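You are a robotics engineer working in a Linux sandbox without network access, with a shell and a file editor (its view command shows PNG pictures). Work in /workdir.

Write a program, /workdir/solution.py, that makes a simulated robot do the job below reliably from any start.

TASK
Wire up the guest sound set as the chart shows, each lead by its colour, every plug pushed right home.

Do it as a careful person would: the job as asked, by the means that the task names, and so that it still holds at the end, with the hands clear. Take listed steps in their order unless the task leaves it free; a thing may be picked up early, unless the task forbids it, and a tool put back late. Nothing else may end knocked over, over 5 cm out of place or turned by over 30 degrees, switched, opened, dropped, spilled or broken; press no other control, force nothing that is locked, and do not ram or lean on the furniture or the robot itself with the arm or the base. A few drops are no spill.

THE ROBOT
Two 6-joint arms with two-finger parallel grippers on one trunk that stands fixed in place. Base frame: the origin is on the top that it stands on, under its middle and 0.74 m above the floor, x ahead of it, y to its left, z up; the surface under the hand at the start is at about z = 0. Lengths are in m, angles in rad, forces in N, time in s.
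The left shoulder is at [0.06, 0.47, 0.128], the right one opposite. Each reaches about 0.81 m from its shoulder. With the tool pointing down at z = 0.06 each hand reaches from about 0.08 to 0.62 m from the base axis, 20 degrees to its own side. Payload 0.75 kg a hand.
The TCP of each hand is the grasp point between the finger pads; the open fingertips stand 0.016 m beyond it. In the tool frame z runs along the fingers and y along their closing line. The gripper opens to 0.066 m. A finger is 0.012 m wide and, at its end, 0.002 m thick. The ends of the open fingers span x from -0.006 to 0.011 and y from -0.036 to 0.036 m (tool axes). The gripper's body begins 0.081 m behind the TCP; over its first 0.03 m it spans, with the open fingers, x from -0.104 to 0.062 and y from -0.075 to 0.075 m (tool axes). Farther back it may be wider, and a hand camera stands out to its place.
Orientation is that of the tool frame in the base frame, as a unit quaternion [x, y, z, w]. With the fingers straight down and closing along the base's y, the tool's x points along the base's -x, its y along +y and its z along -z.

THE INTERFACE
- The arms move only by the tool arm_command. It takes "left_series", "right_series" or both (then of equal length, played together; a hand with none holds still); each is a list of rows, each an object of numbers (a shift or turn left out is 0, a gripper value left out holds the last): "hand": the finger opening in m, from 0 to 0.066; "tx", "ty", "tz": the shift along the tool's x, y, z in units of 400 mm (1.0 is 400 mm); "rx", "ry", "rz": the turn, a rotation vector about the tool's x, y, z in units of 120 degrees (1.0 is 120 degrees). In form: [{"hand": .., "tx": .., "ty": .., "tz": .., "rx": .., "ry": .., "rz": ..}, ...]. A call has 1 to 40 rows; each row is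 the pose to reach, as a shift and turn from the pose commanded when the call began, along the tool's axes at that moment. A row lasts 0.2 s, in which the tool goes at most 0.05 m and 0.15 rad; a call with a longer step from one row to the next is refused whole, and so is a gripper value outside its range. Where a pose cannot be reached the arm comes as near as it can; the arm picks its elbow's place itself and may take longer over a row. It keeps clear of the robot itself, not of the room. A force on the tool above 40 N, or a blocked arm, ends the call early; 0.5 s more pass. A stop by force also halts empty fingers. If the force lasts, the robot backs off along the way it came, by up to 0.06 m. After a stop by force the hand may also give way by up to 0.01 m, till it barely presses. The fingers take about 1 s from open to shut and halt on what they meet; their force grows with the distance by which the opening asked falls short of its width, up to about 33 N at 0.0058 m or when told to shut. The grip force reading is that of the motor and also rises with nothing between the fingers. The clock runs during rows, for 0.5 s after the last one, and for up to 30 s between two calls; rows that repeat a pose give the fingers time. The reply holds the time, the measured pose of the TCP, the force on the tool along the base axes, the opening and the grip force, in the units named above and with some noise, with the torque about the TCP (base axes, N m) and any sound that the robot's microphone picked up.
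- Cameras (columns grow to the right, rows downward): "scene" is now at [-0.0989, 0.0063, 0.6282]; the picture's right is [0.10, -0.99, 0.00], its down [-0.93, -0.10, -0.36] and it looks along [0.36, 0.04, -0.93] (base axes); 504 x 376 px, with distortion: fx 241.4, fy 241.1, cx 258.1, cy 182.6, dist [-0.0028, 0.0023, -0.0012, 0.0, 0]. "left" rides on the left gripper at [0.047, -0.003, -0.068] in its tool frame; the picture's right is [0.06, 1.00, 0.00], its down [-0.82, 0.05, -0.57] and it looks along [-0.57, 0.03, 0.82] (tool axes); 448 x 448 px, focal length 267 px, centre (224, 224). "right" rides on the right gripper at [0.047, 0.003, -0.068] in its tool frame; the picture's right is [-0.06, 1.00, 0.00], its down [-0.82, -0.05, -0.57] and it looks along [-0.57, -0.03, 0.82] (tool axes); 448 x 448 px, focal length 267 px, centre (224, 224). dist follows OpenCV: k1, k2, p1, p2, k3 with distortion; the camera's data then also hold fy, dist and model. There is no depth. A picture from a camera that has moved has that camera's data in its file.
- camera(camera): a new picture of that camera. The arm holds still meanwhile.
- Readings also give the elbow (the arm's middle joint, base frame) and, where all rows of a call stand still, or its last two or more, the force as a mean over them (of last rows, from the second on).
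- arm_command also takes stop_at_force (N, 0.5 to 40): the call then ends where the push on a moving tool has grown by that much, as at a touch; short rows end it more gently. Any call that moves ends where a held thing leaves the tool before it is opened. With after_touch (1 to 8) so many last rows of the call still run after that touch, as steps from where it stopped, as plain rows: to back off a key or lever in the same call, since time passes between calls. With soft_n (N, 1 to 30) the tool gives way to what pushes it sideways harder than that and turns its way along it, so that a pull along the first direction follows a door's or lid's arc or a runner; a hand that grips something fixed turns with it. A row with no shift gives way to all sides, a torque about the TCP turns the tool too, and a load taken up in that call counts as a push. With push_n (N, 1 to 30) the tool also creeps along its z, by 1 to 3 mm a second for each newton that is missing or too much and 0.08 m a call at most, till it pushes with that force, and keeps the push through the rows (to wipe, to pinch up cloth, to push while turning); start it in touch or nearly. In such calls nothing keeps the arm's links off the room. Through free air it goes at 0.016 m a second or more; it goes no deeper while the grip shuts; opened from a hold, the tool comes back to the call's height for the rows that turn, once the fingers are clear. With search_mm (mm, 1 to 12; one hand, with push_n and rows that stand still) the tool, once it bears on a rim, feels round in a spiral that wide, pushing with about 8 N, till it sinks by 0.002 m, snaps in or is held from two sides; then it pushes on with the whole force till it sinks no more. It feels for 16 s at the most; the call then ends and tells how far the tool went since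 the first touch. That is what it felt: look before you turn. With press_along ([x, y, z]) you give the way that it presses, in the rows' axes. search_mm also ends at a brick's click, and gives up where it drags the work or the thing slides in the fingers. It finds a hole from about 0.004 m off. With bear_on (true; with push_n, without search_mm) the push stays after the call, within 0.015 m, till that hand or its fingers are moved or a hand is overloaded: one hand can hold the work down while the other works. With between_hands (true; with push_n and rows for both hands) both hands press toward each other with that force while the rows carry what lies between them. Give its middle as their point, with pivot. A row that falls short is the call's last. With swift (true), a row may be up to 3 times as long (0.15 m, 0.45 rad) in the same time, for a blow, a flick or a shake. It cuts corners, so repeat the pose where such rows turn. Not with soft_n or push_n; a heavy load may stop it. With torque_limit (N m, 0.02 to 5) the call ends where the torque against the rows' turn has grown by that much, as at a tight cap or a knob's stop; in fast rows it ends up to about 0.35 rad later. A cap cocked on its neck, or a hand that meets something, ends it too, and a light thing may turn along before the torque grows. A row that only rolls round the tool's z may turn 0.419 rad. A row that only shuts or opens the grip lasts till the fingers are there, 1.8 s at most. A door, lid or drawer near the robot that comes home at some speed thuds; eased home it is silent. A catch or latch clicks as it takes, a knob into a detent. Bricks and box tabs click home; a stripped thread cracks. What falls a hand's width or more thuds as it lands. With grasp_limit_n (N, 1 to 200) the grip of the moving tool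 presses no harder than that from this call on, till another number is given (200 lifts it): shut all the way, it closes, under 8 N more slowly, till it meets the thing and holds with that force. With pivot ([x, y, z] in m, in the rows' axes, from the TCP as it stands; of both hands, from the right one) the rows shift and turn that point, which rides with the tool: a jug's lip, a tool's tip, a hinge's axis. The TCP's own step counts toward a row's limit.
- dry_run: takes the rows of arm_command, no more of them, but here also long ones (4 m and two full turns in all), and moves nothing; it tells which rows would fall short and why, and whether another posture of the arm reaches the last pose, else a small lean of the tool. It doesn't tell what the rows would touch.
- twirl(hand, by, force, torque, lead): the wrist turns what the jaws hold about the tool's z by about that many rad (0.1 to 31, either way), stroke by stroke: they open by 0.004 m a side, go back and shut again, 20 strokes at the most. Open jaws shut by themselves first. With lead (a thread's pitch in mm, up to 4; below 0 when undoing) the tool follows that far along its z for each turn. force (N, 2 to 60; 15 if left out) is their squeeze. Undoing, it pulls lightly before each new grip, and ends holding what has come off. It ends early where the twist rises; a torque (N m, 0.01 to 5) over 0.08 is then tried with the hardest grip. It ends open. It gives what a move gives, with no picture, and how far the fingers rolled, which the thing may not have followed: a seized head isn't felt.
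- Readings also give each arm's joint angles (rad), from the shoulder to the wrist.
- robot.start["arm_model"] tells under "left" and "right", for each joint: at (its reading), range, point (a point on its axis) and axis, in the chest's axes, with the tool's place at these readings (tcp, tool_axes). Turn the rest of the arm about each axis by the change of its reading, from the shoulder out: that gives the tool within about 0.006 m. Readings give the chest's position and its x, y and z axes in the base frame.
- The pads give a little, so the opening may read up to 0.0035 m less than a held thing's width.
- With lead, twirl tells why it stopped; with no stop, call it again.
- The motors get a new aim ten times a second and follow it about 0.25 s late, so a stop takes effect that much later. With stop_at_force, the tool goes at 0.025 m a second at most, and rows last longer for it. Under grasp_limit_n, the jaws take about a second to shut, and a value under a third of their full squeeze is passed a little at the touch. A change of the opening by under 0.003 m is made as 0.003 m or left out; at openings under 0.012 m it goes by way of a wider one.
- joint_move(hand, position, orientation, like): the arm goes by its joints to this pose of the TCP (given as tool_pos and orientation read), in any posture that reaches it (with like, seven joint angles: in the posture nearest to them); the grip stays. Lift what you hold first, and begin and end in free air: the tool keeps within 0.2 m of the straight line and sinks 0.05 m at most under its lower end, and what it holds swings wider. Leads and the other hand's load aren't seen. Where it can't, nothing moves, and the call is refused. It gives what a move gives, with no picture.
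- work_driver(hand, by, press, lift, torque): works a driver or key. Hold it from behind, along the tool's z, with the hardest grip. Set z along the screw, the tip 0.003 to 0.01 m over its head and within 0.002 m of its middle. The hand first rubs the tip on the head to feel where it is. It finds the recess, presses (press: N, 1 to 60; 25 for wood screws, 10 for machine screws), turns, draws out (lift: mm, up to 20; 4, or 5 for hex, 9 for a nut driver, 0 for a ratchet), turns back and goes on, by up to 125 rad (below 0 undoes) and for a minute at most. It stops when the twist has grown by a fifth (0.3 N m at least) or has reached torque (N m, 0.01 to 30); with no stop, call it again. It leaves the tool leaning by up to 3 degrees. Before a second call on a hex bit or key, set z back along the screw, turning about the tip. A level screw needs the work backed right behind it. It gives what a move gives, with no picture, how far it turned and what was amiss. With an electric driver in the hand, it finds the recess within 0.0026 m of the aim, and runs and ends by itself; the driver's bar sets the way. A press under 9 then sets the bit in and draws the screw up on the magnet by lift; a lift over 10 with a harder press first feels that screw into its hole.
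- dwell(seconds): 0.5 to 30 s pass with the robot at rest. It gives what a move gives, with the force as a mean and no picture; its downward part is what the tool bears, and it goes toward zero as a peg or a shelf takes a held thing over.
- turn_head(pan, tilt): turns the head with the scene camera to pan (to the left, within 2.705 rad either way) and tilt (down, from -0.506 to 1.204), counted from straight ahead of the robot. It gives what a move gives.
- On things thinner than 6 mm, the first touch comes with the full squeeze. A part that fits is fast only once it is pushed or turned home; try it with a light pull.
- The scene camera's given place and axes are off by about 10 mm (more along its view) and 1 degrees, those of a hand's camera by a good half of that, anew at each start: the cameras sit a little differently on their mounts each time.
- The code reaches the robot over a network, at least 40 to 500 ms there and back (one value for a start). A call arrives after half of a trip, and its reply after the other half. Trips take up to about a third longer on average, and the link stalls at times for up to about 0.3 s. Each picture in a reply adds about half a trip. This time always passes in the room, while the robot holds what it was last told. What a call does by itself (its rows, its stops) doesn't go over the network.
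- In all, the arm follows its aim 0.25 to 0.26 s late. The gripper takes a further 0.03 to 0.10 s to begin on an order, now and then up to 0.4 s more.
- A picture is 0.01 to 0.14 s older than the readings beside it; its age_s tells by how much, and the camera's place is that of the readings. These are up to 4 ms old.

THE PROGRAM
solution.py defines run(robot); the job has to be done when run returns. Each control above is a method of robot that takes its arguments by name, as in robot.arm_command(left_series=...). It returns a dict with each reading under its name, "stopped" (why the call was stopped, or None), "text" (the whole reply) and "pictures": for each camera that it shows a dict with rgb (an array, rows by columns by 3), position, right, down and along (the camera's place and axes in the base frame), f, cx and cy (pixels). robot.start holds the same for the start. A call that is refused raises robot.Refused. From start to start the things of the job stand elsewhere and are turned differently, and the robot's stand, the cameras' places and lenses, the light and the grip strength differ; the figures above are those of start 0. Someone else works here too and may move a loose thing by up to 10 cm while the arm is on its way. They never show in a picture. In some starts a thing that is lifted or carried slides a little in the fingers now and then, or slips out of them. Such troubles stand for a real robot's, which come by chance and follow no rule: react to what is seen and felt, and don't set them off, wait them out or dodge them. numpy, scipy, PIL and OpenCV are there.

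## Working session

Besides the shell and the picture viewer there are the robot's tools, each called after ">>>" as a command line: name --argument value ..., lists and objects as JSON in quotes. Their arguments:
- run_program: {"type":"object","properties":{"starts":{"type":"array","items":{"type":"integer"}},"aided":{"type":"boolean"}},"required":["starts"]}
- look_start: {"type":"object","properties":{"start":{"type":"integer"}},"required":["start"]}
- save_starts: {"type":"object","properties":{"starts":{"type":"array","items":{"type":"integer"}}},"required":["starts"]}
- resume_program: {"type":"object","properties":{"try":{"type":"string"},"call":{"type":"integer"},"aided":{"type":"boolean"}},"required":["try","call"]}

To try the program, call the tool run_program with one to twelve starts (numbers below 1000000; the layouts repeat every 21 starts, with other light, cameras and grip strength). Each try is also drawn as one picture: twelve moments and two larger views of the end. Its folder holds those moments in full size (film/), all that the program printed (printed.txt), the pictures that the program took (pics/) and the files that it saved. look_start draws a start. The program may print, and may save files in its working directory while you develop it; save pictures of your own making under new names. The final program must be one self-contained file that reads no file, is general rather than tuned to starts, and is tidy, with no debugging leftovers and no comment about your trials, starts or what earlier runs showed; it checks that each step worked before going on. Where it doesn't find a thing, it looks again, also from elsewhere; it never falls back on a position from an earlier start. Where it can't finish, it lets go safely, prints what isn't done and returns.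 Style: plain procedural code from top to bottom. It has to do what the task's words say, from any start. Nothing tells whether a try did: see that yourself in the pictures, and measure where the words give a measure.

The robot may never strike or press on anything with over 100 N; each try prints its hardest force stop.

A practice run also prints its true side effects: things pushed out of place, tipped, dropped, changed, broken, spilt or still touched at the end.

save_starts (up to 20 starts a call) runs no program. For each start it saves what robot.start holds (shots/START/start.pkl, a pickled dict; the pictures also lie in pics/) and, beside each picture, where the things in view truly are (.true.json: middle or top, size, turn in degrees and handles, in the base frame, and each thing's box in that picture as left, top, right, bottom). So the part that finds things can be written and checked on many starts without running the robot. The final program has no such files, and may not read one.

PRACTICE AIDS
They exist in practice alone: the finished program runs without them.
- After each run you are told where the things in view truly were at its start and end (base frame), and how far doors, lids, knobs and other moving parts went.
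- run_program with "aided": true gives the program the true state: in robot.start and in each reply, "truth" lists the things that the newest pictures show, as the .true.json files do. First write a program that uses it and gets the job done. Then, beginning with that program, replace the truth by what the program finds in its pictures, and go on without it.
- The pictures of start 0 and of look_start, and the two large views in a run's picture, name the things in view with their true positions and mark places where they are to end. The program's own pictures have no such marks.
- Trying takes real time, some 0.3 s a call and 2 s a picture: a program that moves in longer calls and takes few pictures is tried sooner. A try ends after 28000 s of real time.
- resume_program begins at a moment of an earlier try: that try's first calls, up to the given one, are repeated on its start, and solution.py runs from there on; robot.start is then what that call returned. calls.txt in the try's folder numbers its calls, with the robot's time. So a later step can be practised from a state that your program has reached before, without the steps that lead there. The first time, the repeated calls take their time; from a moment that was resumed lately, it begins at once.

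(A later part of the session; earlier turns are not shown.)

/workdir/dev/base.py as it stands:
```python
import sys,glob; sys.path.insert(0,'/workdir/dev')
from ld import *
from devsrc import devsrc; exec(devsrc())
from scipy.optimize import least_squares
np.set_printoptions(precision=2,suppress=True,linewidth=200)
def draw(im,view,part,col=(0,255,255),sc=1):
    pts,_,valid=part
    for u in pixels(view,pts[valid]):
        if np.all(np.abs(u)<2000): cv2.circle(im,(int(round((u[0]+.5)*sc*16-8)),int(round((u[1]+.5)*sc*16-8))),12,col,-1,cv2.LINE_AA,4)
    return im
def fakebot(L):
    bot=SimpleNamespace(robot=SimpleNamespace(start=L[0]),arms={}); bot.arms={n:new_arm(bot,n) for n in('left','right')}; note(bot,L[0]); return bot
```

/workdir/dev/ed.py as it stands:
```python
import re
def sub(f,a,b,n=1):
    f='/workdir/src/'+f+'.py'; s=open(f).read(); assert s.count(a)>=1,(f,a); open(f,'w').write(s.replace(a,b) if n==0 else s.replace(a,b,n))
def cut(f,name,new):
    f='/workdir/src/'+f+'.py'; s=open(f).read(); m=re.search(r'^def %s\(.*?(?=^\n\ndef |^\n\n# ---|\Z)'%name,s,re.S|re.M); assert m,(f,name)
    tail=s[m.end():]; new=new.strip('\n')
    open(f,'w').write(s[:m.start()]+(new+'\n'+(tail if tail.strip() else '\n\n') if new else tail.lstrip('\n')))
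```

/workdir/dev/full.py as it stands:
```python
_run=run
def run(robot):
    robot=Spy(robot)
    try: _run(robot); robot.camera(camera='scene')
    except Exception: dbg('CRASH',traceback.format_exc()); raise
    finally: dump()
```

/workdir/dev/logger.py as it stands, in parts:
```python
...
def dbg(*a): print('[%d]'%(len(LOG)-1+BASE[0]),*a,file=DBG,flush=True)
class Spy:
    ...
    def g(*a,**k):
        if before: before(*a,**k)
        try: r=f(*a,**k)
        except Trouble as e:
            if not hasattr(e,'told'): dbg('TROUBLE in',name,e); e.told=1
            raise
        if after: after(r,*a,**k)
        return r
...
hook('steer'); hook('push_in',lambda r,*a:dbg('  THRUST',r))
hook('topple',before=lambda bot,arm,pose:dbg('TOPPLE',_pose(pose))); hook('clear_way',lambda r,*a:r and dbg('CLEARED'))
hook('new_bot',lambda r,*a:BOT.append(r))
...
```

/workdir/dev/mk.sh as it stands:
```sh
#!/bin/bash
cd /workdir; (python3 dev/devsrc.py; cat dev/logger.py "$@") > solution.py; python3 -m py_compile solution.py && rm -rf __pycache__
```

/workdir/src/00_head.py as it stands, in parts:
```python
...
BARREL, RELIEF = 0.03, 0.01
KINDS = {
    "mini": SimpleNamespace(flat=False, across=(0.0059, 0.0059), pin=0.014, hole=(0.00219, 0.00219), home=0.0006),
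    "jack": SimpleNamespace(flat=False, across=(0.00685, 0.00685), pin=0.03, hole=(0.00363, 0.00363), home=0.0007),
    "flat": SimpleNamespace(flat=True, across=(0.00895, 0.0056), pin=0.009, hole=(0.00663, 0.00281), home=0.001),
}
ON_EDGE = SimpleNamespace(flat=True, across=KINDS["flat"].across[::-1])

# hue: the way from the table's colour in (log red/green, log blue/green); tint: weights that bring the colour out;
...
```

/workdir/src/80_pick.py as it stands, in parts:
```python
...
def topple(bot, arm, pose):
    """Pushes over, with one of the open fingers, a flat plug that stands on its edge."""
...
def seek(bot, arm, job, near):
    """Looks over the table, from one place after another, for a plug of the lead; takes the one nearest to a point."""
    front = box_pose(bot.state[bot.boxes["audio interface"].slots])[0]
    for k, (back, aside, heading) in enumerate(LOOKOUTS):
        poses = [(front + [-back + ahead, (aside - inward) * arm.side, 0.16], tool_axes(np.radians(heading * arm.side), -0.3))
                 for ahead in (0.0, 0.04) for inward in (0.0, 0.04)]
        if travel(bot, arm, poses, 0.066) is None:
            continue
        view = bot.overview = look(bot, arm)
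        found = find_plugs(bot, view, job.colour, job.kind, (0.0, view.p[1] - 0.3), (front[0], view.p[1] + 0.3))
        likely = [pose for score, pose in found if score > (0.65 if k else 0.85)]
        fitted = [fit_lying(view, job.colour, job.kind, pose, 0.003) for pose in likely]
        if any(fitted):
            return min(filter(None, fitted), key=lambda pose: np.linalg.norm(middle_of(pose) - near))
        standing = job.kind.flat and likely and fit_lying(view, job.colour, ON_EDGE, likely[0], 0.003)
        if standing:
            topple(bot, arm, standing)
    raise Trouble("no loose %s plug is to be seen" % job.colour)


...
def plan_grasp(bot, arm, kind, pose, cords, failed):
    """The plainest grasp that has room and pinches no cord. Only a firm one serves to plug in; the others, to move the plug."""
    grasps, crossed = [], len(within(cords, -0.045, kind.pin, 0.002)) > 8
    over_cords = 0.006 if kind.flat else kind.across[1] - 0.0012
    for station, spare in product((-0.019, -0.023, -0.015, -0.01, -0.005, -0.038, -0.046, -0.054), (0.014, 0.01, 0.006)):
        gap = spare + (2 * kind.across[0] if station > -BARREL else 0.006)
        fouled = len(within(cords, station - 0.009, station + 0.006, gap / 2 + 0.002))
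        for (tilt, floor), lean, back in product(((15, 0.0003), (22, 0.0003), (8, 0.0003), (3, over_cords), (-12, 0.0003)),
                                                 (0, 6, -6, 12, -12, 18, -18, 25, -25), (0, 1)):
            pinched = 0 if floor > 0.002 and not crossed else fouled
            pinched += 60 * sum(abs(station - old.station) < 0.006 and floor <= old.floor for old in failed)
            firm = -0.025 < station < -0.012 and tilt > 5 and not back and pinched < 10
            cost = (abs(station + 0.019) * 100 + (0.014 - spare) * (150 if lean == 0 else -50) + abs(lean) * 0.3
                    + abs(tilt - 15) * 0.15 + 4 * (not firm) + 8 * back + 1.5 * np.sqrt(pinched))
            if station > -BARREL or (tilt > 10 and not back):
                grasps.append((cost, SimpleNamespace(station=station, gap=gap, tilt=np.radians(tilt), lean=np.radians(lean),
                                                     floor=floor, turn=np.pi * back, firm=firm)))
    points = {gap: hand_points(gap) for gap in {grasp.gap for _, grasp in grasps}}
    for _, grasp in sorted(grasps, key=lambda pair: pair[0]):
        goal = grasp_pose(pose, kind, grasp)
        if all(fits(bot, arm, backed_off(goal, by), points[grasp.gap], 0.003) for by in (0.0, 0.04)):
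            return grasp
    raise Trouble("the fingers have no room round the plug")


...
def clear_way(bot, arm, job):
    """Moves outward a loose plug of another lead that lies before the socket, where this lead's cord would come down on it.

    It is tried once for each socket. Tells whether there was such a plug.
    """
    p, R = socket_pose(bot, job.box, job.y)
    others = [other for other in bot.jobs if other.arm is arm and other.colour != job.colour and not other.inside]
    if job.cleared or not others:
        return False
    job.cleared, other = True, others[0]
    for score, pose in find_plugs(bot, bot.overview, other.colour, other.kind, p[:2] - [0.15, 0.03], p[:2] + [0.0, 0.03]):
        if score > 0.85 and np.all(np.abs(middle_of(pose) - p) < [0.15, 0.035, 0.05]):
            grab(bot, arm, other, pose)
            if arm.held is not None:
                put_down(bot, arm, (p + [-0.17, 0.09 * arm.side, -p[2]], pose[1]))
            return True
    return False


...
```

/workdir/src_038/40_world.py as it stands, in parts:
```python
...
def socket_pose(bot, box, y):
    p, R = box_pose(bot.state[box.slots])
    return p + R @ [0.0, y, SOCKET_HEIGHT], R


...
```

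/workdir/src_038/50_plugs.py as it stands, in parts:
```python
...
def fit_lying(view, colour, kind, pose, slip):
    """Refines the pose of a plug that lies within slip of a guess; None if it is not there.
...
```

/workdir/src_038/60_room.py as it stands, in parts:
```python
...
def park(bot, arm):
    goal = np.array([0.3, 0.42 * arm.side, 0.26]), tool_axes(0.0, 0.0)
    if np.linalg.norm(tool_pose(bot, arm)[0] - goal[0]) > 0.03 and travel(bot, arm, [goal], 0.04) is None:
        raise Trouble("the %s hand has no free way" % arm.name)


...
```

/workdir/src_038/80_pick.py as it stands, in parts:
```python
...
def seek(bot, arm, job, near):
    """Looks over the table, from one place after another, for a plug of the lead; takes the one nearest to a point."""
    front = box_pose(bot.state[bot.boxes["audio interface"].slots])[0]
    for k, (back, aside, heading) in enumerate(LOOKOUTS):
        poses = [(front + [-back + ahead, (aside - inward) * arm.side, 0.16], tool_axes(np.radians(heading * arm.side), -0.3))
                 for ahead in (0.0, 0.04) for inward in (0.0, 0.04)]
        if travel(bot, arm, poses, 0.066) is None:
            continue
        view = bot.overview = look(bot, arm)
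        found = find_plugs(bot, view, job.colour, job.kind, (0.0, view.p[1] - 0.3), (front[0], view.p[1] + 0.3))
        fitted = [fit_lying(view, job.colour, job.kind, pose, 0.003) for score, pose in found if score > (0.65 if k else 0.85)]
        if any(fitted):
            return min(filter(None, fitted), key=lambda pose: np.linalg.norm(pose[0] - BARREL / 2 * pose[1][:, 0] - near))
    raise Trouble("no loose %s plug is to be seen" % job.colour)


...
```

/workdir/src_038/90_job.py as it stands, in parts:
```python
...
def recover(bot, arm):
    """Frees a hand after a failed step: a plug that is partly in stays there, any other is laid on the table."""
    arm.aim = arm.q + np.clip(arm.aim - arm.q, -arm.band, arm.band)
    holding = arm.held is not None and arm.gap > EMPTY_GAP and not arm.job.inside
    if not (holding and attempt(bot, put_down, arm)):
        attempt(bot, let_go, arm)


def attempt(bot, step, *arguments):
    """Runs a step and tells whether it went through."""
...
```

View /workdir/view/m.png

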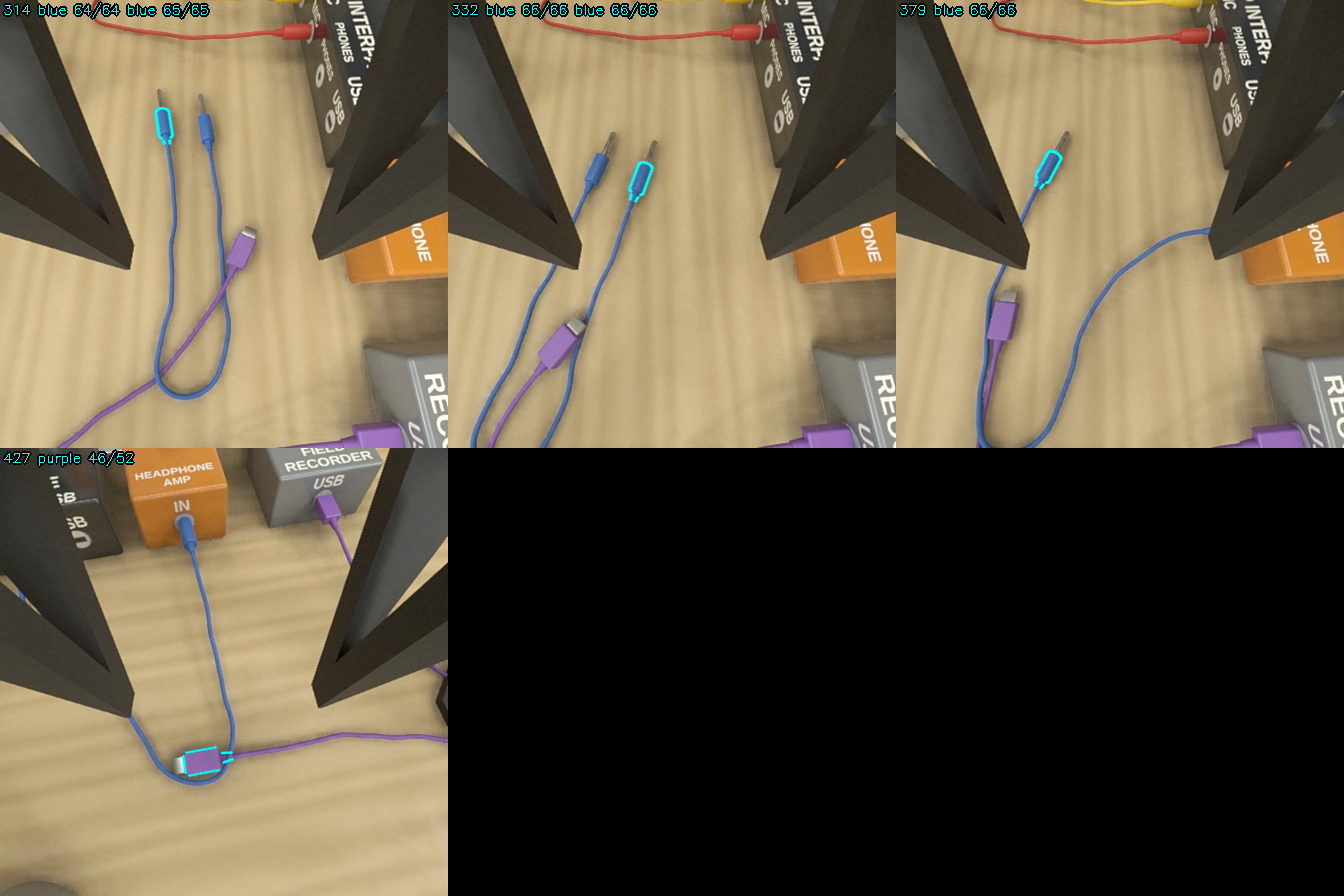

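```bash
cd /workdir && awk -F'[][]' '$2>=437' runs/039_start7009/dbg.txt | grep -v "back \[" | cut -c1-175 | head -70; sed -i 's/    p, R = socket_pose(bot, job.box, job.y)\n    others/XX/' src/80_pick.py; python3 - <<'EOF'
exec(open('/workdir/dev/ed.py').read())
sub('80_pick','''    p, R = socket_pose(bot, job.box, job.y)
    others''','''    p = socket_pose(bot, job.box, job.y)[0]
    others''')
EOF
cat > /tmp/r2.py <<'EOF'
RUN,CALL='038_start7009',516
def go(bot,job):
    for _ in range(3):
        if not attempt(bot, connect, job): recover(bot, job.arm)
        elif job.home: break
def STEP(bot):
    for j in [bot.jobs[7]]+bot.jobs[4:]: go(bot,j)
    park(bot,bot.arms['right']); bot.robot.camera(camera='scene')
EOF
dev/mk.sh dev/r.py /tmp/r2.py
```

```text
[437]   HELD st -15.7 dep 3.9 tilt 15.5 yaw 0.0 roll 0.4 gap 16.8 True
[439]   watch tip [-24.8  -0.2   2. ] [-0.  -1.   0.1] st -15.8 dep 3.7 tilt 14.4 yaw 0.2 roll 0.7 gap 16.9 (37, 37) ((15, 20), (32, 32), (16, 16)) F [0.3 0.2 1.4]
[441]   watch tip [-12.8  -0.3  -1. ] [-0.1  0.   0.1] st -15.8 dep 3.7 tilt 14.3 yaw 0.3 roll 0.7 gap 16.9 (37, 37) ((16, 20), (21, 21), (16, 16)) F [-3.3 -4.3  0.1]
[443]   watch tip [-8.3  0.3 -0.5] [-0.4  0.4 -0. ] st -15.8 dep 3.7 tilt 14.6 yaw 0.1 roll 0.7 gap 16.9 (36, 37) ((15, 19), (17, 17), (13, 13)) F [-2.5 -5.5 -0.7]
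[445]   watch tip [-4.6  0.1  0.2] [-0.7  0.3 -0.2] st -15.8 dep 3.6 tilt 14.5 yaw -0.0 roll 1.1 gap 16.9 (36, 36) ((15, 19), (13, 13), (8, 8)) F [-3.3 -5.8 -0.6]
[446]     push 0 tip [-0.5  2.7  0.7] pad [2.7 0.7] rot [ 0.3 -0.1 -0.1] F [0.3 2.2 0.4]
[447]     push 0 tip [0.7 1.9 0.6] pad [1.8 0.6] rot [ 0.2 -0.   0.1] F [-4.2 -4.5 -0.5]
[448]     push 1 tip [0.6 1.7 0.2] pad [1.5 0.3] rot [0.1 0.1 0.3] F [-6.5 -3.5  0.1]
[449]     push 5 tip [ 1.1  1.9 -0.4] pad [ 1.7 -0.4] rot [ 0.1 -0.1  0.3] F [-7.  -3.7 -2. ]
[450]     push 7 tip [ 1.   2.  -1.3] pad [ 1.7 -1.3] rot [-0.1 -0.   0.5] F [-10.3  -3.   -0.6]
[451]   relaxed [-1.1  1.3  0.6] [ 0.  0.  0. -2.  4. -2.] [303.  -74.3  42.4]
[451]   THRUST False
[452] see_box audio interface False ((14, 18), (2, 2), (0, 0)) 1.1 [324.9   8.2   0.1]
[454]   watch tip [-10.4  -0.4  -3.2] [ 0.3  0.  -0.2] st -15.6 dep 3.9 tilt 14.7 yaw -0.1 roll 0.4 gap 16.8 (36, 36) ((15, 19), (21, 21), (16, 16)) F [ 3.8  5.5 -2.5]
[456]   watch tip [-7.5 -0.8  0.9] [-0.3 -0.1 -0.3] st -15.6 dep 3.9 tilt 14.8 yaw -0.2 roll 0.6 gap 16.8 (36, 36) ((14, 19), (13, 13), (9, 9)) F [-1.4 -3.9 -0.4]
[458]   watch tip [-3.2 -0.2  2.4] [ 0.3 -0.1 -0.4] st -15.7 dep 3.8 tilt 14.7 yaw -0.3 roll 0.4 gap 16.8 (36, 36) ((15, 19), (11, 11), (0, 0)) F [-3.4 -5.   1.1]
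[460]   watch tip [-0.8  0.8  0.2] [ 0.2 -0.3 -0.1] st -15.6 dep 3.9 tilt 14.8 yaw -0.2 roll 0.5 gap 16.8 (36, 36) ((15, 19), (11, 11), (0, 0)) F [-2.4 -3.6  0.1]
[461]     push 0 tip [ 0.2  0.5 -0.4] pad [ 0.5 -0.5] rot [ 0.2 -0.2 -0.1] F [-3.  -3.7 -0.9]
[462]     push 2 tip [ 1.3  0.3 -0.9] pad [ 0.2 -0.9] rot [-0.  -0.1  0. ] F [-6.3 -4.8 -1.2]
[463]     push 4 tip [ 2.9 -0.1 -1. ] pad [ 0.  -1.1] rot [-0.1 -0.3 -0.1] F [-6.6 -5.8 -1.2]
[464]     push 5 tip [ 2.3  0.3 -1.2] pad [ 0.2 -1.3] rot [-0.1 -0.1  0.2] F [-10.7  -6.8   1.9]
[465]   relaxed [-0.8 -2.5  2.2] [ 0.  0.  0. -2.  0. -3.] [303.9 -76.6  42.2]
[465]   THRUST False
[466] see_box audio interface False ((16, 20), (5, 5), (0, 0)) 1.6 [324.8   8.1   0.1]
[468]   watch tip [-13.    1.6  -2.5] [-0.1 -0.4 -0.3] st -15.6 dep 3.9 tilt 14.5 yaw -0.4 roll 0.4 gap 16.8 (36, 36) ((14, 18), (22, 22), (16, 16)) F [ 2.4  6.1 -2. ]
[470]   watch tip [-5.9 -2.3 -0.4] [-0.4  0.1 -0.7] st -15.7 dep 3.8 tilt 14.8 yaw -0.5 roll 0.6 gap 16.8 (36, 36) ((15, 19), (12, 12), (10, 10)) F [ 1.   1.  -3.6]
[472]   watch tip [-4.   1.6  3. ] [ 0.  -0.2 -0.7] st -15.7 dep 3.8 tilt 14.7 yaw -0.5 roll 0.6 gap 16.8 (36, 36) ((15, 20), (11, 11), (0, 0)) F [-3.2 -4.7  0.1]
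[474]   watch tip [-2.3  0.5 -0.5] [ 0.2  0.1 -0.6] st -15.5 dep 3.9 tilt 14.9 yaw -0.5 roll 0.4 gap 16.8 (35, 36) ((16, 20), (13, 13), (6, 6)) F [0.2 0.4 2. ]
[475]     push 0 tip [-1.   0.6 -0.6] pad [ 0.7 -0.5] rot [-0.1  0.2 -0.3] F [-3.5 -5.  -1. ]
[476]     push 1 tip [ 0.5 -0.2 -1.6] pad [ 0.  -1.4] rot [-0.1  0.2 -0.5] F [-2.8 -2.8  0.1]
[477]     push 3 tip [ 1.3 -0.8 -1.1] pad [-0.5 -1. ] rot [-0.   0.1 -0.5] F [-5.  -4.7 -1.9]
[478]     push 5 tip [ 2.8 -0.  -0.5] pad [ 0.2 -0.6] rot [-0.  -0.2 -0.5] F [-6.  -2.8 -3.4]
[479]     push 6 tip [ 2.3  0.3 -0.9] pad [ 0.2 -0.8] rot [-0.1  0.1  0.1] F [-9.2 -2.7  1.3]
[480]   relaxed [-0.5  0.  -0.9] [ 0.  0.  0.  0. -2.  0.] [304.3 -77.1  42.6]
[480]   THRUST False
[481] see_box audio interface False ((16, 20), (4, 4), (0, 0)) 0.7 [324.8   8.1   0.1]
[483]   watch tip [-11.3  -1.7  -2.7] [-0.5  0.1 -0.1] st -15.8 dep 3.7 tilt 14.5 yaw -0.5 roll 0.5 gap 16.8 (36, 37) ((14, 19), (19, 19), (16, 16)) F [ 3.1  5.9 -1.2]
[485]   watch tip [-7.1  1.2  2.1] [ 0.   0.  -0.1] st -15.8 dep 3.7 tilt 14.7 yaw -0.6 roll 0.3 gap 16.8 (37, 37) ((13, 19), (13, 13), (8, 8)) F [-2.9 -5.2  0.1]
[487]   watch tip [-4.2 -0.9 -1.4] [-0.1 -0.1 -0.1] st -15.7 dep 3.7 tilt 14.6 yaw -0.5 roll 0.5 gap 16.8 (36, 37) ((14, 19), (13, 13), (10, 10)) F [-0.5  0.6  1.8]
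[489]   watch tip [-1.5 -1.1 -0.2] [-0.5  0.   0. ] st -15.7 dep 3.7 tilt 14.6 yaw -0.7 roll 0.3 gap 16.8 (36, 38) ((15, 19), (12, 12), (6, 6)) F [-3.2 -4.4 -0.3]
[492]   watch tip [-9.1 -0.8 -1. ] [-0.1 -0.3  0. ] st -15.6 dep 3.9 tilt 14.7 yaw -0.5 roll 0.2 gap 16.8 (36, 36) ((14, 19), (16, 16), (16, 16)) F [-0.7 -0.1  2.2]
[494]   watch tip [-3.5 -0.5 -0.4] [-0.2 -0.   0. ] st -15.6 dep 3.8 tilt 14.9 yaw -0.6 roll 0.2 gap 16.8 (37, 37) ((13, 17), (13, 13), (8, 8)) F [-3.  -5.6 -0.3]
[495]     push 0 tip [-1.9  0.1 -0.3] pad [ 0.1 -0.3] rot [-0.4  0.1 -0. ] F [-3.6 -5.  -0.6]
[496]     push 1 tip [ 0.9  0.1 -0.3] pad [ 0.1 -0.2] rot [-0.2  0.1 -0. ] F [-3.3 -2.1 -0.2]
[497]     push 1 tip [ 1.   0.5 -0.2] pad [ 0.5 -0.2] rot [-0.1  0.1  0. ] F [-3.3 -3.6  0.1]
[498]     push 4 tip [3.  0.4 0.5] pad [0.4 0.4] rot [-0.1 -0.2 -0. ] F [-5.3 -5.  -3.3]
[499]     push 4 tip [ 3.2 -0.3 -0.1] pad [-0.4 -0.1] rot [-0.5  0.1  0.3] F [-9.6 -8.  -0.3]
[500]     push 7 tip [ 3.4 -0.   0.4] pad [-0.2  0.4] rot [-0.5  0.   0.3] F [-13.2  -7.5   1.5]
[501]     push 10 tip [ 5.1 -0.3 -0.1] pad [-0.5 -0.1] rot [-0.5 -0.1  0.3] F [-13.3  -2.9   0.9]
[502]     push 11 tip [ 5.1 -0.3 -0.1] pad [-0.5 -0.1] rot [-0.5 -0.1  0.4] F [-15.3  -4.7   3.2]
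[503]     push 14 tip [ 6.4 -0.4 -0.3] pad [-0.7 -0.4] rot [-0.6 -0.1  0.6] F [-19.3  -6.6   1.5]
[504] HEARD snap
[504]     push 15 tip [ 9.8 -0.7 -0.5] pad [-1.  -0.7] rot [-0.3 -0.3  0.5] F [-18.8  -5.1   0.7]
[505]   relaxed [0.9 2.9 2.6] [ 0.  3. -3.  0.  6. -2.] [311.6 -77.3  43.5]
[505]   THRUST True
[509] see_box audio interface True ((53, 62), (19, 19), (0, 0)) 1.1 [324.8   8.    0.1]
[509] INSPECT purple audio interface True out -0.0 (62, 62) [] []
```

>>> resume_program --try "038_start7009" --call 516

```text
start 7009: the program ran to its end; ended at 1366 s after 198 calls; force stops 0; side effects: none; picture: runs/040_start7009/film.png
truly, at the start (base frame, m): yellow lead middle [0.124, 0.243, 0.003]; yellow plug middle [0.127, 0.099, 0.006], turned -170.0 degrees; yellow plug middle [0.168, 0.106, 0.006], turned -170.0 degrees; red lead middle [0.228, 0.233, 0.003]; red plug middle [0.214, 0.082, 0.007], turned -177.0 degrees; red plug middle [0.256, 0.084, 0.007], turned -177.0 degrees; blue lead middle [0.2, -0.196, 0.004]; blue plug middle [0.167, -0.042, 0.007], turned 7.0 degrees; blue plug middle [0.21, -0.051, 0.007], turned 5.0 degrees; purple lead middle [0.253, -0.315, 0.003]; purple plug middle [0.237, -0.177, 0.006], turned -8.0 degrees; purple plug middle [0.278, -0.175, 0.006], turned 0.0 degrees; mic preamp middle [0.38, 0.205, 0.037], turned -90.0 degrees; headphone amp middle [0.37, -0.18, 0.037], turned -86.0 degrees; audio interface middle [0.343, 0.01, 0.039], turned -86.0 degrees; jingle player middle [0.359, 0.339, 0.032], turned -83.0 degrees
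truly, at the end (base frame, m): yellow lead middle [0.191, 0.218, 0.012]; yellow plug middle [0.318, 0.095, 0.03], turned -90.0 degrees; yellow plug middle [0.318, 0.341, 0.03], turned -90.0 degrees; red lead middle [0.181, 0.123, 0.013]; red plug middle [0.326, 0.04, 0.03], turned -90.0 degrees; red plug middle [0.325, 0.205, 0.03], turned -90.0 degrees; blue lead middle [0.189, -0.121, 0.017]; blue plug middle [0.326, -0.02, 0.03], turned -90.0 degrees; blue plug middle [0.324, -0.208, 0.03], turned -92.0 degrees; purple lead middle [0.128, -0.269, 0.011]; purple plug middle [0.139, -0.162, 0.016], turned -86.0 degrees; purple plug middle [0.315, -0.329, 0.03], turned -90.0 degrees; field recorder middle [0.381, -0.329, 0.031], turned -90.0 degrees; jingle player middle [0.381, 0.341, 0.032], turned -90.0 degrees; headphone amp middle [0.38, -0.21, 0.037], turned -92.0 degrees; mic preamp middle [0.38, 0.205, 0.037], turned -90.0 degrees
```

```bash
cd /workdir && grep -E "CONNECT|SEEK|PUT|TROUBLE|grasp|HELD|CLEARED|INSPECT|TOPPLE|lying|NO ROUTE|THRUST" runs/040_start7009/dbg.txt | cut -c1-120 | head -60; python3 dev/show.py 040_start7009 4 0.9 521-550
```

```text
[516] CONNECT purple audio interface
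[518] INSPECT purple audio interface False out 4.5 (0, 62) [] []
[522]   lying None (20, 62)
[522]   lying [ 174.9 -155.5    5.2] h81 p-2 (42, 52)
[522] TOPPLE [ 174.9 -155.5    5.2] h81 p-2
[526]   lying None (34, 65)
[526]   lying [ 158.4 -149.8    6.9] h79 p-6 (51, 51)
[526] TOPPLE [ 158.4 -149.8    6.9] h79 p-6
[531]   lying None (23, 38)
[531]   lying [ 136.7 -128.8    2.3] h95 p-1 (43, 51)
[531] TOPPLE [ 136.7 -128.8    2.3] h95 p-1
[539] NO ROUTE
[539] NO ROUTE
[539] TROUBLE in seek no loose purple plug is to be seen
[541] CONNECT purple audio interface
[543] INSPECT purple audio interface False out 4.5 (0, 62) [] []
[550]   lying None (25, 50)
[550]   lying [ 125.2 -120.4    7.8] h100 p-3 (47, 51)
[550] TOPPLE [ 125.2 -120.4    7.8] h100 p-3
[562]   lying None (28, 40)
[562]   lying [ 108.6 -111.5    6.5] h106 p-1 (42, 48)
[562] TOPPLE [ 108.6 -111.5    6.5] h106 p-1
[565] NO ROUTE
[565] NO ROUTE
[565] TROUBLE in seek no loose purple plug is to be seen
[567] CONNECT purple audio interface
[570] INSPECT purple audio interface False out 4.5 (0, 62) [] []
[577]   lying None (13, 38)
[577]   lying [101.2 -91.6   5.4] h109 p-1 (45, 52)
[577] TOPPLE [101.2 -91.6   5.4] h109 p-1
[583]   lying None (11, 32)
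[583]   lying [100.4 -92.7   6.9] h108 p0 (32, 38)
[583] TOPPLE [100.4 -92.7   6.9] h108 p0
[592] NO ROUTE
[592] NO ROUTE
[592] TROUBLE in seek no loose purple plug is to be seen
[594] CONNECT purple field recorder
[596] INSPECT purple field recorder True out 0.2 (62, 62) [] []
[596] CONNECT blue headphone amp
[600] INSPECT blue headphone amp True out 0.1 (66, 66) [] []
[640] INSPECT blue headphone amp True out 0.1 (63, 63) [] []
[640] CONNECT blue audio interface
[642] INSPECT blue audio interface True out -0.0 (64, 64) [] []
[642] CONNECT purple audio interface
[644] INSPECT purple audio interface False out 4.5 (0, 62) [] []
[651]   lying None (40, 64)
[651]   lying [ 159.9 -155.4    6.3] h59 p-3 (51, 51)
[651] TOPPLE [ 159.9 -155.4    6.3] h59 p-3
[655]   lying None (31, 48)
[655]   lying [ 152.  -154.6    5.3] h61 p-4 (40, 53)
[655] TOPPLE [ 152.  -154.6    5.3] h61 p-4
[659]   lying None (16, 34)
[659]   lying None (15, 27)
[663] NO ROUTE
[663] NO ROUTE
[663] TROUBLE in seek no loose purple plug is to be seen
[665] CONNECT purple audio interface
[667] INSPECT purple audio interface False out 4.5 (0, 62) [] []
[674]   lying None (26, 57)
[674]   lying [ 153.4 -151.4    5.5] h58 p-4 (51, 52)
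```

View /workdir/view/m.png

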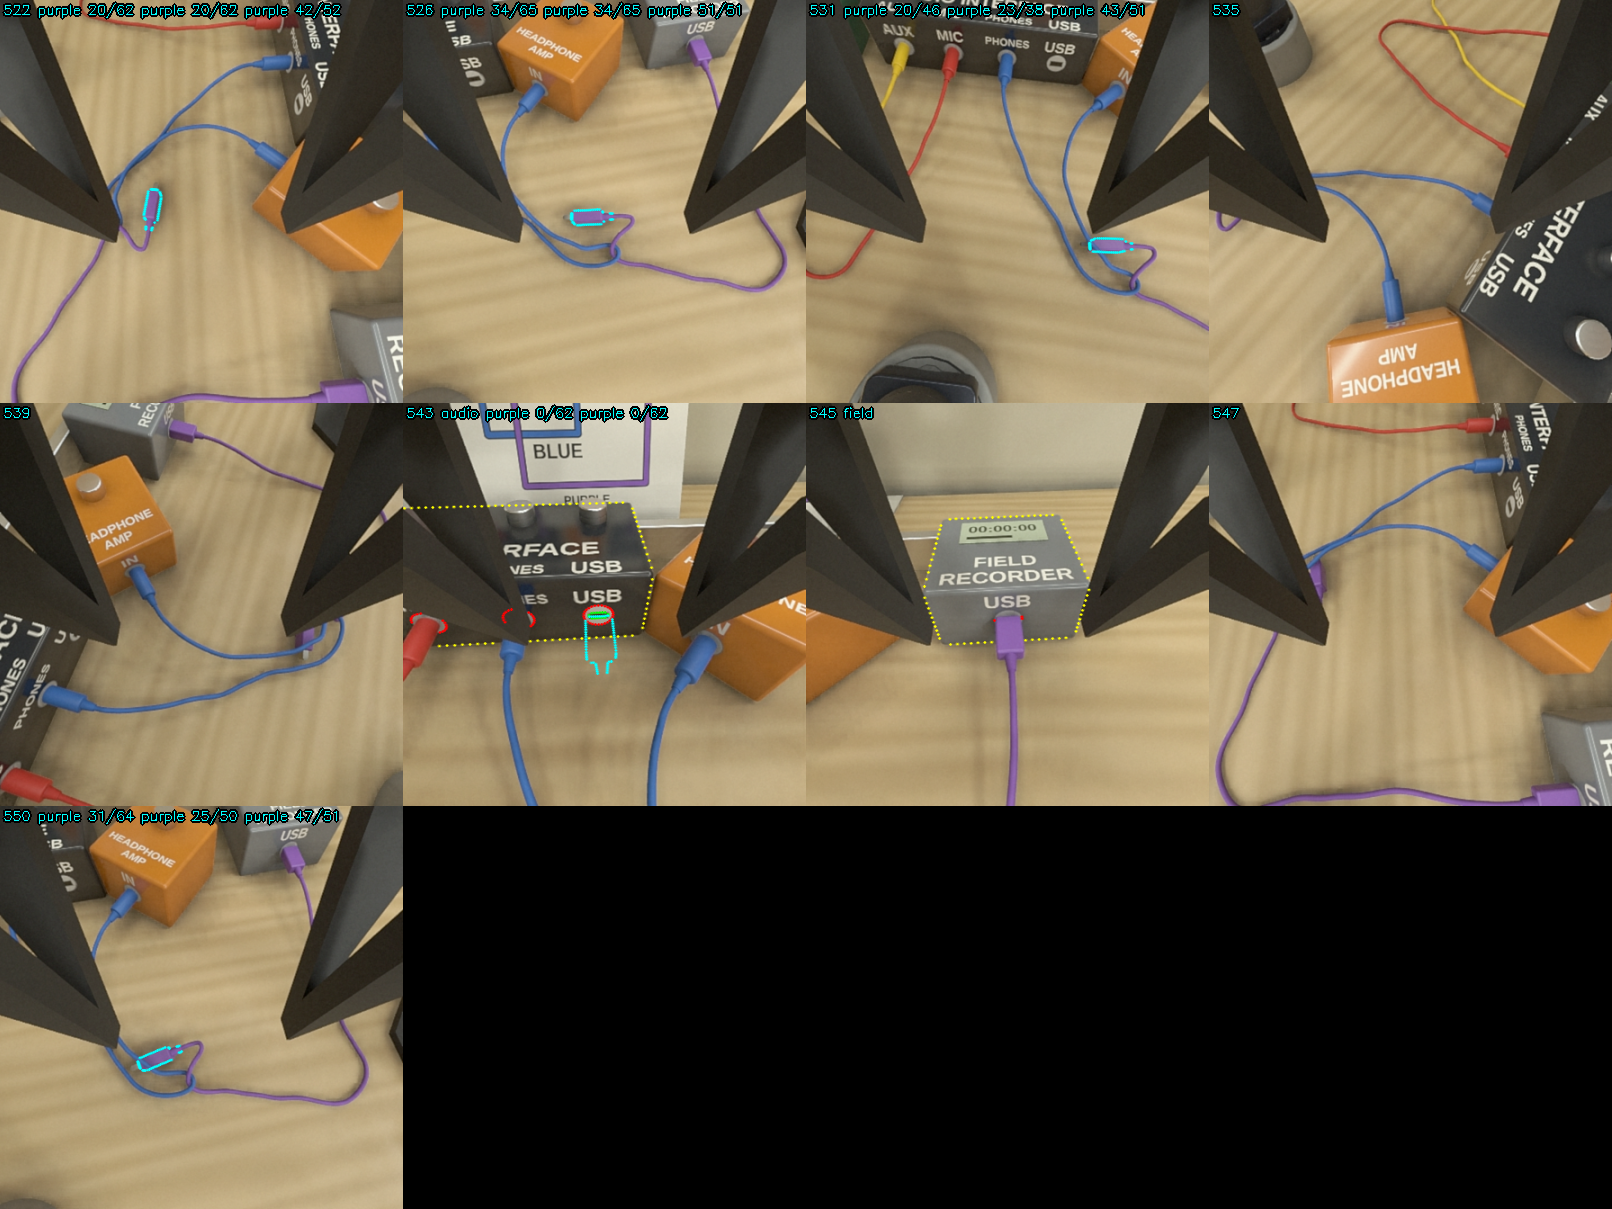

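```bash
cd /workdir && python3 - <<'EOF'
exec(open('/workdir/dev/ed.py').read())
cut('80_pick','topple','')
sub('00_head','ON_EDGE = SimpleNamespace(flat=True, across=KINDS["flat"].across[::-1])\n','')
sub('80_pick','''        likely = [pose for score, pose in found if score > (0.65 if k else 0.85)]
        fitted = [fit_lying(view, job.colour, job.kind, pose, 0.003) for pose in likely]
''','''        fitted = [fit_lying(view, job.colour, job.kind, pose, 0.003) for score, pose in found if score > (0.65 if k else 0.85)]
''')
sub('80_pick','''        standing = job.kind.flat and likely and fit_lying(view, job.colour, ON_EDGE, likely[0], 0.003)
        if standing:
            topple(bot, arm, standing)
''','')
EOF
python3 dev/lint.py; diff -r src src_038 | head -70; for r in 038_start7112 036_start5537; do echo == $r; awk '/CONNECT purple audio/{f=1} f' runs/$r/dbg.txt | grep -E "SEEK|PUT|TROUBLE|grasp|HELD|closed|settled|THRUST" | cut -c1-110 | head -48; done
```

```text
unused top ['run']
attrs never read {None}
lines 1570 longest 128 over130 0
diff -r src/57_chart.py src_038/57_chart.py
53c53
<                                         slack=0.0, laid=[], failed=[], shoves=0, cleared=False, inside=False, home=False))
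---
>                                         slack=0.0, laid=[], failed=[], shoves=0, inside=False, home=False))
diff -r src/80_pick.py src_038/80_pick.py
14,17d13
< def middle_of(pose):
<     return pose[0] - BARREL / 2 * pose[1][:, 0]
< 
< 
42c38
<             return min(filter(None, fitted), key=lambda pose: np.linalg.norm(middle_of(pose) - near))
---
>             return min(filter(None, fitted), key=lambda pose: np.linalg.norm(pose[0] - BARREL / 2 * pose[1][:, 0] - near))
217,218c213,214
< def put_down(bot, arm, near=None):
<     """Lays the held plug on a bare part of the table, near a pose or its own, and lets go; returns its place there."""
---
> def put_down(bot, arm):
>     """Lays the held plug on a bare part of the table and lets go; returns its place there."""
228c224
<     goals = (goal for goal in map(over, clear_spots(bot, arm, kind, near or held_pose(bot, arm)))
---
>     goals = (goal for goal in map(over, clear_spots(bot, arm, kind, held_pose(bot, arm)))
240,258d235
< def clear_way(bot, arm, job):
<     """Moves outward a loose plug of another lead that lies before the socket, where this lead's cord would come down on it.
< 
<     It is tried once for each socket. Tells whether there was such a plug.
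<     """
<     p = socket_pose(bot, job.box, job.y)[0]
<     others = [other for other in bot.jobs if other.arm is arm and other.colour != job.colour and not other.inside]
<     if job.cleared or not others:
<         return False
<     job.cleared, other = True, others[0]
<     for score, pose in find_plugs(bot, bot.overview, other.colour, other.kind, p[:2] - [0.15, 0.03], p[:2] + [0.0, 0.03]):
<         if score > 0.85 and np.all(np.abs(middle_of(pose) - p) < [0.15, 0.035, 0.05]):
<             grab(bot, arm, other, pose)
<             if arm.held is not None:
<                 put_down(bot, arm, (p + [-0.17, 0.09 * arm.side, -p[2]], pose[1]))
<             return True
<     return False
< 
< 
270,271d246
<         if clear_way(bot, arm, job):
<             continue
== 038_start7112
[440] SEEK purple audio interface [ 69.9 -26.2   4.3] h98 p0
[440]   grasp firm st -19 gap 24 tilt 15 lean 18 floor 0.3 turn 0 cords 0
[442]   grasp firm st -19 gap 24 tilt 15 lean 18 floor 0.3 turn 0 cords 0
[447]   settled [0.4 0.2 0. ] [ 2.   4.6 -1.2]
[448]   closed st -19.0 dep -0.4 tilt 15.2 yaw -0.0 roll 0.0 gap 18.1
[450]   HELD PINCH let go False
[457] SEEK purple audio interface [ 72.9 -27.2   4. ] h96 p0
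[457]   grasp MOVE st -10 gap 24 tilt 15 lean 18 floor 0.3 turn 0 cords 0
[459]   grasp MOVE st -10 gap 24 tilt 15 lean 18 floor 0.3 turn 0 cords 0
[462]   settled [-0.6 -0.8  0.6] [-0.2 -7.5  3.8]
[463]   closed st -10.9 dep -0.6 tilt 16.0 yaw -0.0 roll 0.0 gap 18.9
[465]   HELD PINCH let go False
[472] SEEK purple audio interface [ 74.1 -25.4   4.2] h95 p0
[472]   grasp MOVE st -19 gap 24 tilt 3 lean 18 floor 6.0 turn 0 cords 0
[474]   grasp MOVE st -19 gap 24 tilt 3 lean 18 floor 6.0 turn 0 cords 0
[477]   settled [ 0.7 -0.4  0.5] [0.3 0.6 2.8]
[478] TROUBLE in close_on the fingers missed the purple plug
[487] SEEK purple audio interface [ 68.3 -23.2   4.1] h100 p-0
[487]   grasp MOVE st -38 gap 12 tilt 15 lean 18 floor 0.3 turn 0 cords 0
[489]   grasp MOVE st -38 gap 20 tilt 22 lean 18 floor 0.3 turn 0 cords 0
[494]   settled [-0.5  0.7  1.3] [-0.6 -5.   0.8]
[495] TROUBLE in close_on the fingers missed the purple plug
[507] SEEK purple audio interface [ 48.4 -26.5   4.3] h107 p-2
[507]   grasp MOVE st -54 gap 12 tilt 22 lean -18 floor 0.3 turn 0 cords 0
[510]   grasp MOVE st -54 gap 20 tilt 22 lean 0 floor 0.3 turn 0 cords 0
[515]   settled [-0.2  0.4  1.1] [-1.3  0.6 -3.7]
[516]   closed st -52.1 dep 2.3 tilt 22.4 yaw -0.0 roll 0.0 gap 3.2
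[517]   HELD st -52.1 dep 2.3 tilt 22.4 yaw -0.0 roll 0.0 gap 3.2 False
[521] PUT DOWN [120.5 -50.3   5.6]
[528] SEEK purple audio interface [119.7 -25.    3. ] h79 p0
[528]   grasp firm st -19 gap 32 tilt 15 lean 0 floor 0.3 turn 0 cords 0
[530]   grasp firm st -19 gap 32 tilt 15 lean 0 floor 0.3 turn 0 cords 0
[533]   settled [ 0.7 -0.1  0.4] [0.9 0.6 2.5]
[534]   closed st -17.8 dep 3.6 tilt 15.1 yaw -0.0 roll 0.0 gap 17.0
[536]   HELD st -18.1 dep 4.3 tilt 15.5 yaw -0.1 roll 0.4 gap 17.0 True
[555]   THRUST True
== 036_start5537
[424] SEEK purple audio interface [ 71.1 -28.4   4.4] h97 p1
[424]   grasp firm st -19 gap 24 tilt 15 lean 18 floor 0.3 turn 0 cords 0
[427]   grasp firm st -19 gap 24 tilt 15 lean 18 floor 0.3 turn 0 cords 0
[430]   settled [-0.3 -0.7  0.2] [0.6 0.4 1.5]
[431]   closed st -19.6 dep -0.4 tilt 14.3 yaw 0.0 roll 0.0 gap 18.1
[433]   HELD PINCH let go False
[438] SEEK purple audio interface [ 70.8 -28.3   4.2] h95 p0
[438]   grasp MOVE st -10 gap 24 tilt 15 lean 18 floor 0.3 turn 0 cords 0
[441]   grasp MOVE st -10 gap 24 tilt 15 lean 18 floor 0.3 turn 0 cords 0
[445]   settled [ 0.6 -0.8  0. ] [-0.1  4.5  0.9]
[446]   closed st -10.8 dep -0.5 tilt 14.0 yaw 0.0 roll 0.0 gap 18.6
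[448]   HELD PINCH let go False
[453] SEEK purple audio interface [ 71.6 -28.1   4. ] h95 p1
[453]   grasp MOVE st -19 gap 24 tilt 3 lean 18 floor 6.0 turn 0 cords 0
[456]   grasp MOVE st -19 gap 24 tilt 3 lean 18 floor 6.0 turn 0 cords 0
[459]   settled [ 0.2 -0.8  0.7] [0.3 0.9 1.9]
[460] TROUBLE in close_on the fingers missed the purple plug
[472] SEEK purple audio interface [ 68.1 -22.9   4.6] h99 p-1
[472]   grasp MOVE st -38 gap 12 tilt 15 lean 18 floor 0.3 turn 0 cords 0
[475]   grasp MOVE st -38 gap 12 tilt 15 lean 18 floor 0.3 turn 0 cords 0
[481]   settled [1.5 0.1 1.7] [  1.2 -12.2  10.1]
[482]   closed st -37.7 dep -0.4 tilt 14.4 yaw 0.0 roll 0.0 gap 6.2
[483]   HELD st -37.7 dep -0.4 tilt 14.4 yaw 0.0 roll 0.0 gap 6.2 False
[487] PUT DOWN [133.8   0.9   6.3]
[489] SEEK purple audio interface [132.4   8.    2.6] h90 p1
[489]   grasp firm st -19 gap 32 tilt 15 lean 0 floor 0.3 turn 0 cords 0
[491]   grasp firm st -19 gap 32 tilt 15 lean 0 floor 0.3 turn 0 cords 0
[496]   settled [ 0.8  1.5 -0.1] [-0.7  1.   2.2]
[497]   closed st -16.3 dep 4.1 tilt 15.2 yaw 0.0 roll 0.0 gap 17.0
[499]   HELD st -16.3 dep 4.3 tilt 15.9 yaw 0.3 roll 0.4 gap 17.0 True
[514]   THRUST False
[532]   THRUST True
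```

```bash
cd /workdir && cat > /tmp/g.py <<'EOF'
import re,glob,collections
S=collections.defaultdict(collections.Counter)
for d in glob.glob('runs/03[3468]_start*')+glob.glob('runs/028_start*'):
    col=g=None
    for l in open(d+'/dbg.txt'):
        if m:=re.search(r'SEEK (\w+)',l): col=m[1]; g=None
        if m:=re.search(r'grasp (\w+) st (\S+) gap (\S+) tilt (\S+) lean (\S+) floor (\S+) turn (\S+) cords (\d+)',l): g=m
        if g and ('HELD' in l or 'TROUBLE' in l):
            out='pinch' if 'PINCH' in l else 'miss' if 'missed' in l else 'trouble' if 'TROUBLE' in l else 'good' if 'True' in l else 'up'
            st=float(g[2])
            S[('flat' if col=='purple' else 'round',g[1],'barrel' if st>-30 else 'cord%d'%st,'high' if float(g[6])>2 else '',abs(float(g[5])))][out]+=1; g=None
for k in sorted(S): print(*k,dict(S[k]))
EOF
python3 /tmp/g.py
```

```text
flat MOVE barrel  0.0 {'up': 3}
flat MOVE barrel  18.0 {'pinch': 2}
flat MOVE barrel high 0.0 {'up': 14, 'pinch': 4}
flat MOVE barrel high 6.0 {'up': 1}
flat MOVE barrel high 18.0 {'miss': 2}
flat MOVE cord-38  0.0 {'up': 2, 'pinch': 2}
flat MOVE cord-38  6.0 {'up': 1}
flat MOVE cord-38  18.0 {'up': 1, 'miss': 1}
flat MOVE cord-46  0.0 {'up': 1}
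flat MOVE cord-54  0.0 {'up': 8}
flat firm barrel  0.0 {'good': 112, 'trouble': 22, 'up': 1}
flat firm barrel  6.0 {'pinch': 1, 'up': 1, 'good': 7}
flat firm barrel  12.0 {'pinch': 1}
flat firm barrel  18.0 {'pinch': 2}
round MOVE barrel  0.0 {'up': 6, 'trouble': 6}
round MOVE barrel high 0.0 {'miss': 3, 'up': 10, 'trouble': 4}
round MOVE cord-38  0.0 {'up': 7}
round MOVE cord-38  6.0 {'up': 1}
round firm barrel  0.0 {'good': 344, 'trouble': 2, 'up': 4}
round firm barrel  6.0 {'good': 9, 'trouble': 1}
round firm barrel  12.0 {'good': 11, 'up': 4}
round firm barrel  18.0 {'up': 2}
round firm barrel  25.0 {'up': 2}
```

```bash
cd /workdir && python3 - <<'EOF'
exec(open('/workdir/dev/ed.py').read())
sub('80_pick','''            if station > -BARREL or (tilt > 10 and not back):
''','''            holds_barrel, holds_cord = abs(lean) < 10 or not kind.flat, tilt > 10 and not back
            if holds_barrel if station > -BARREL else holds_cord:
''')
EOF
sed -i "s/hook('topple',before=lambda bot,arm,pose:dbg('TOPPLE',_pose(pose))); //" dev/logger.py
python3 dev/lint.py; dev/mk.sh dev/full.py; python3 -c "
for l in (16,16,16,16,14,14,14,5,5,6,6,1): pass
import itertools
base=[8001,9009,10017,11025,8106,9114,10122,8211,9219,8316,9324,8421]
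for b,l in zip(base,(16,16,16,16,14,14,14,5,5,6,6,1)): print(b-b%21+l,end=', ')"
```

```text
unused top ['run']
attrs never read {None}
lines 1571 longest 128 over130 0
8017, 9025, 10033, 11041, 8120, 9128, 10136, 8216, 9224, 8322, 9330, 8422, 
```

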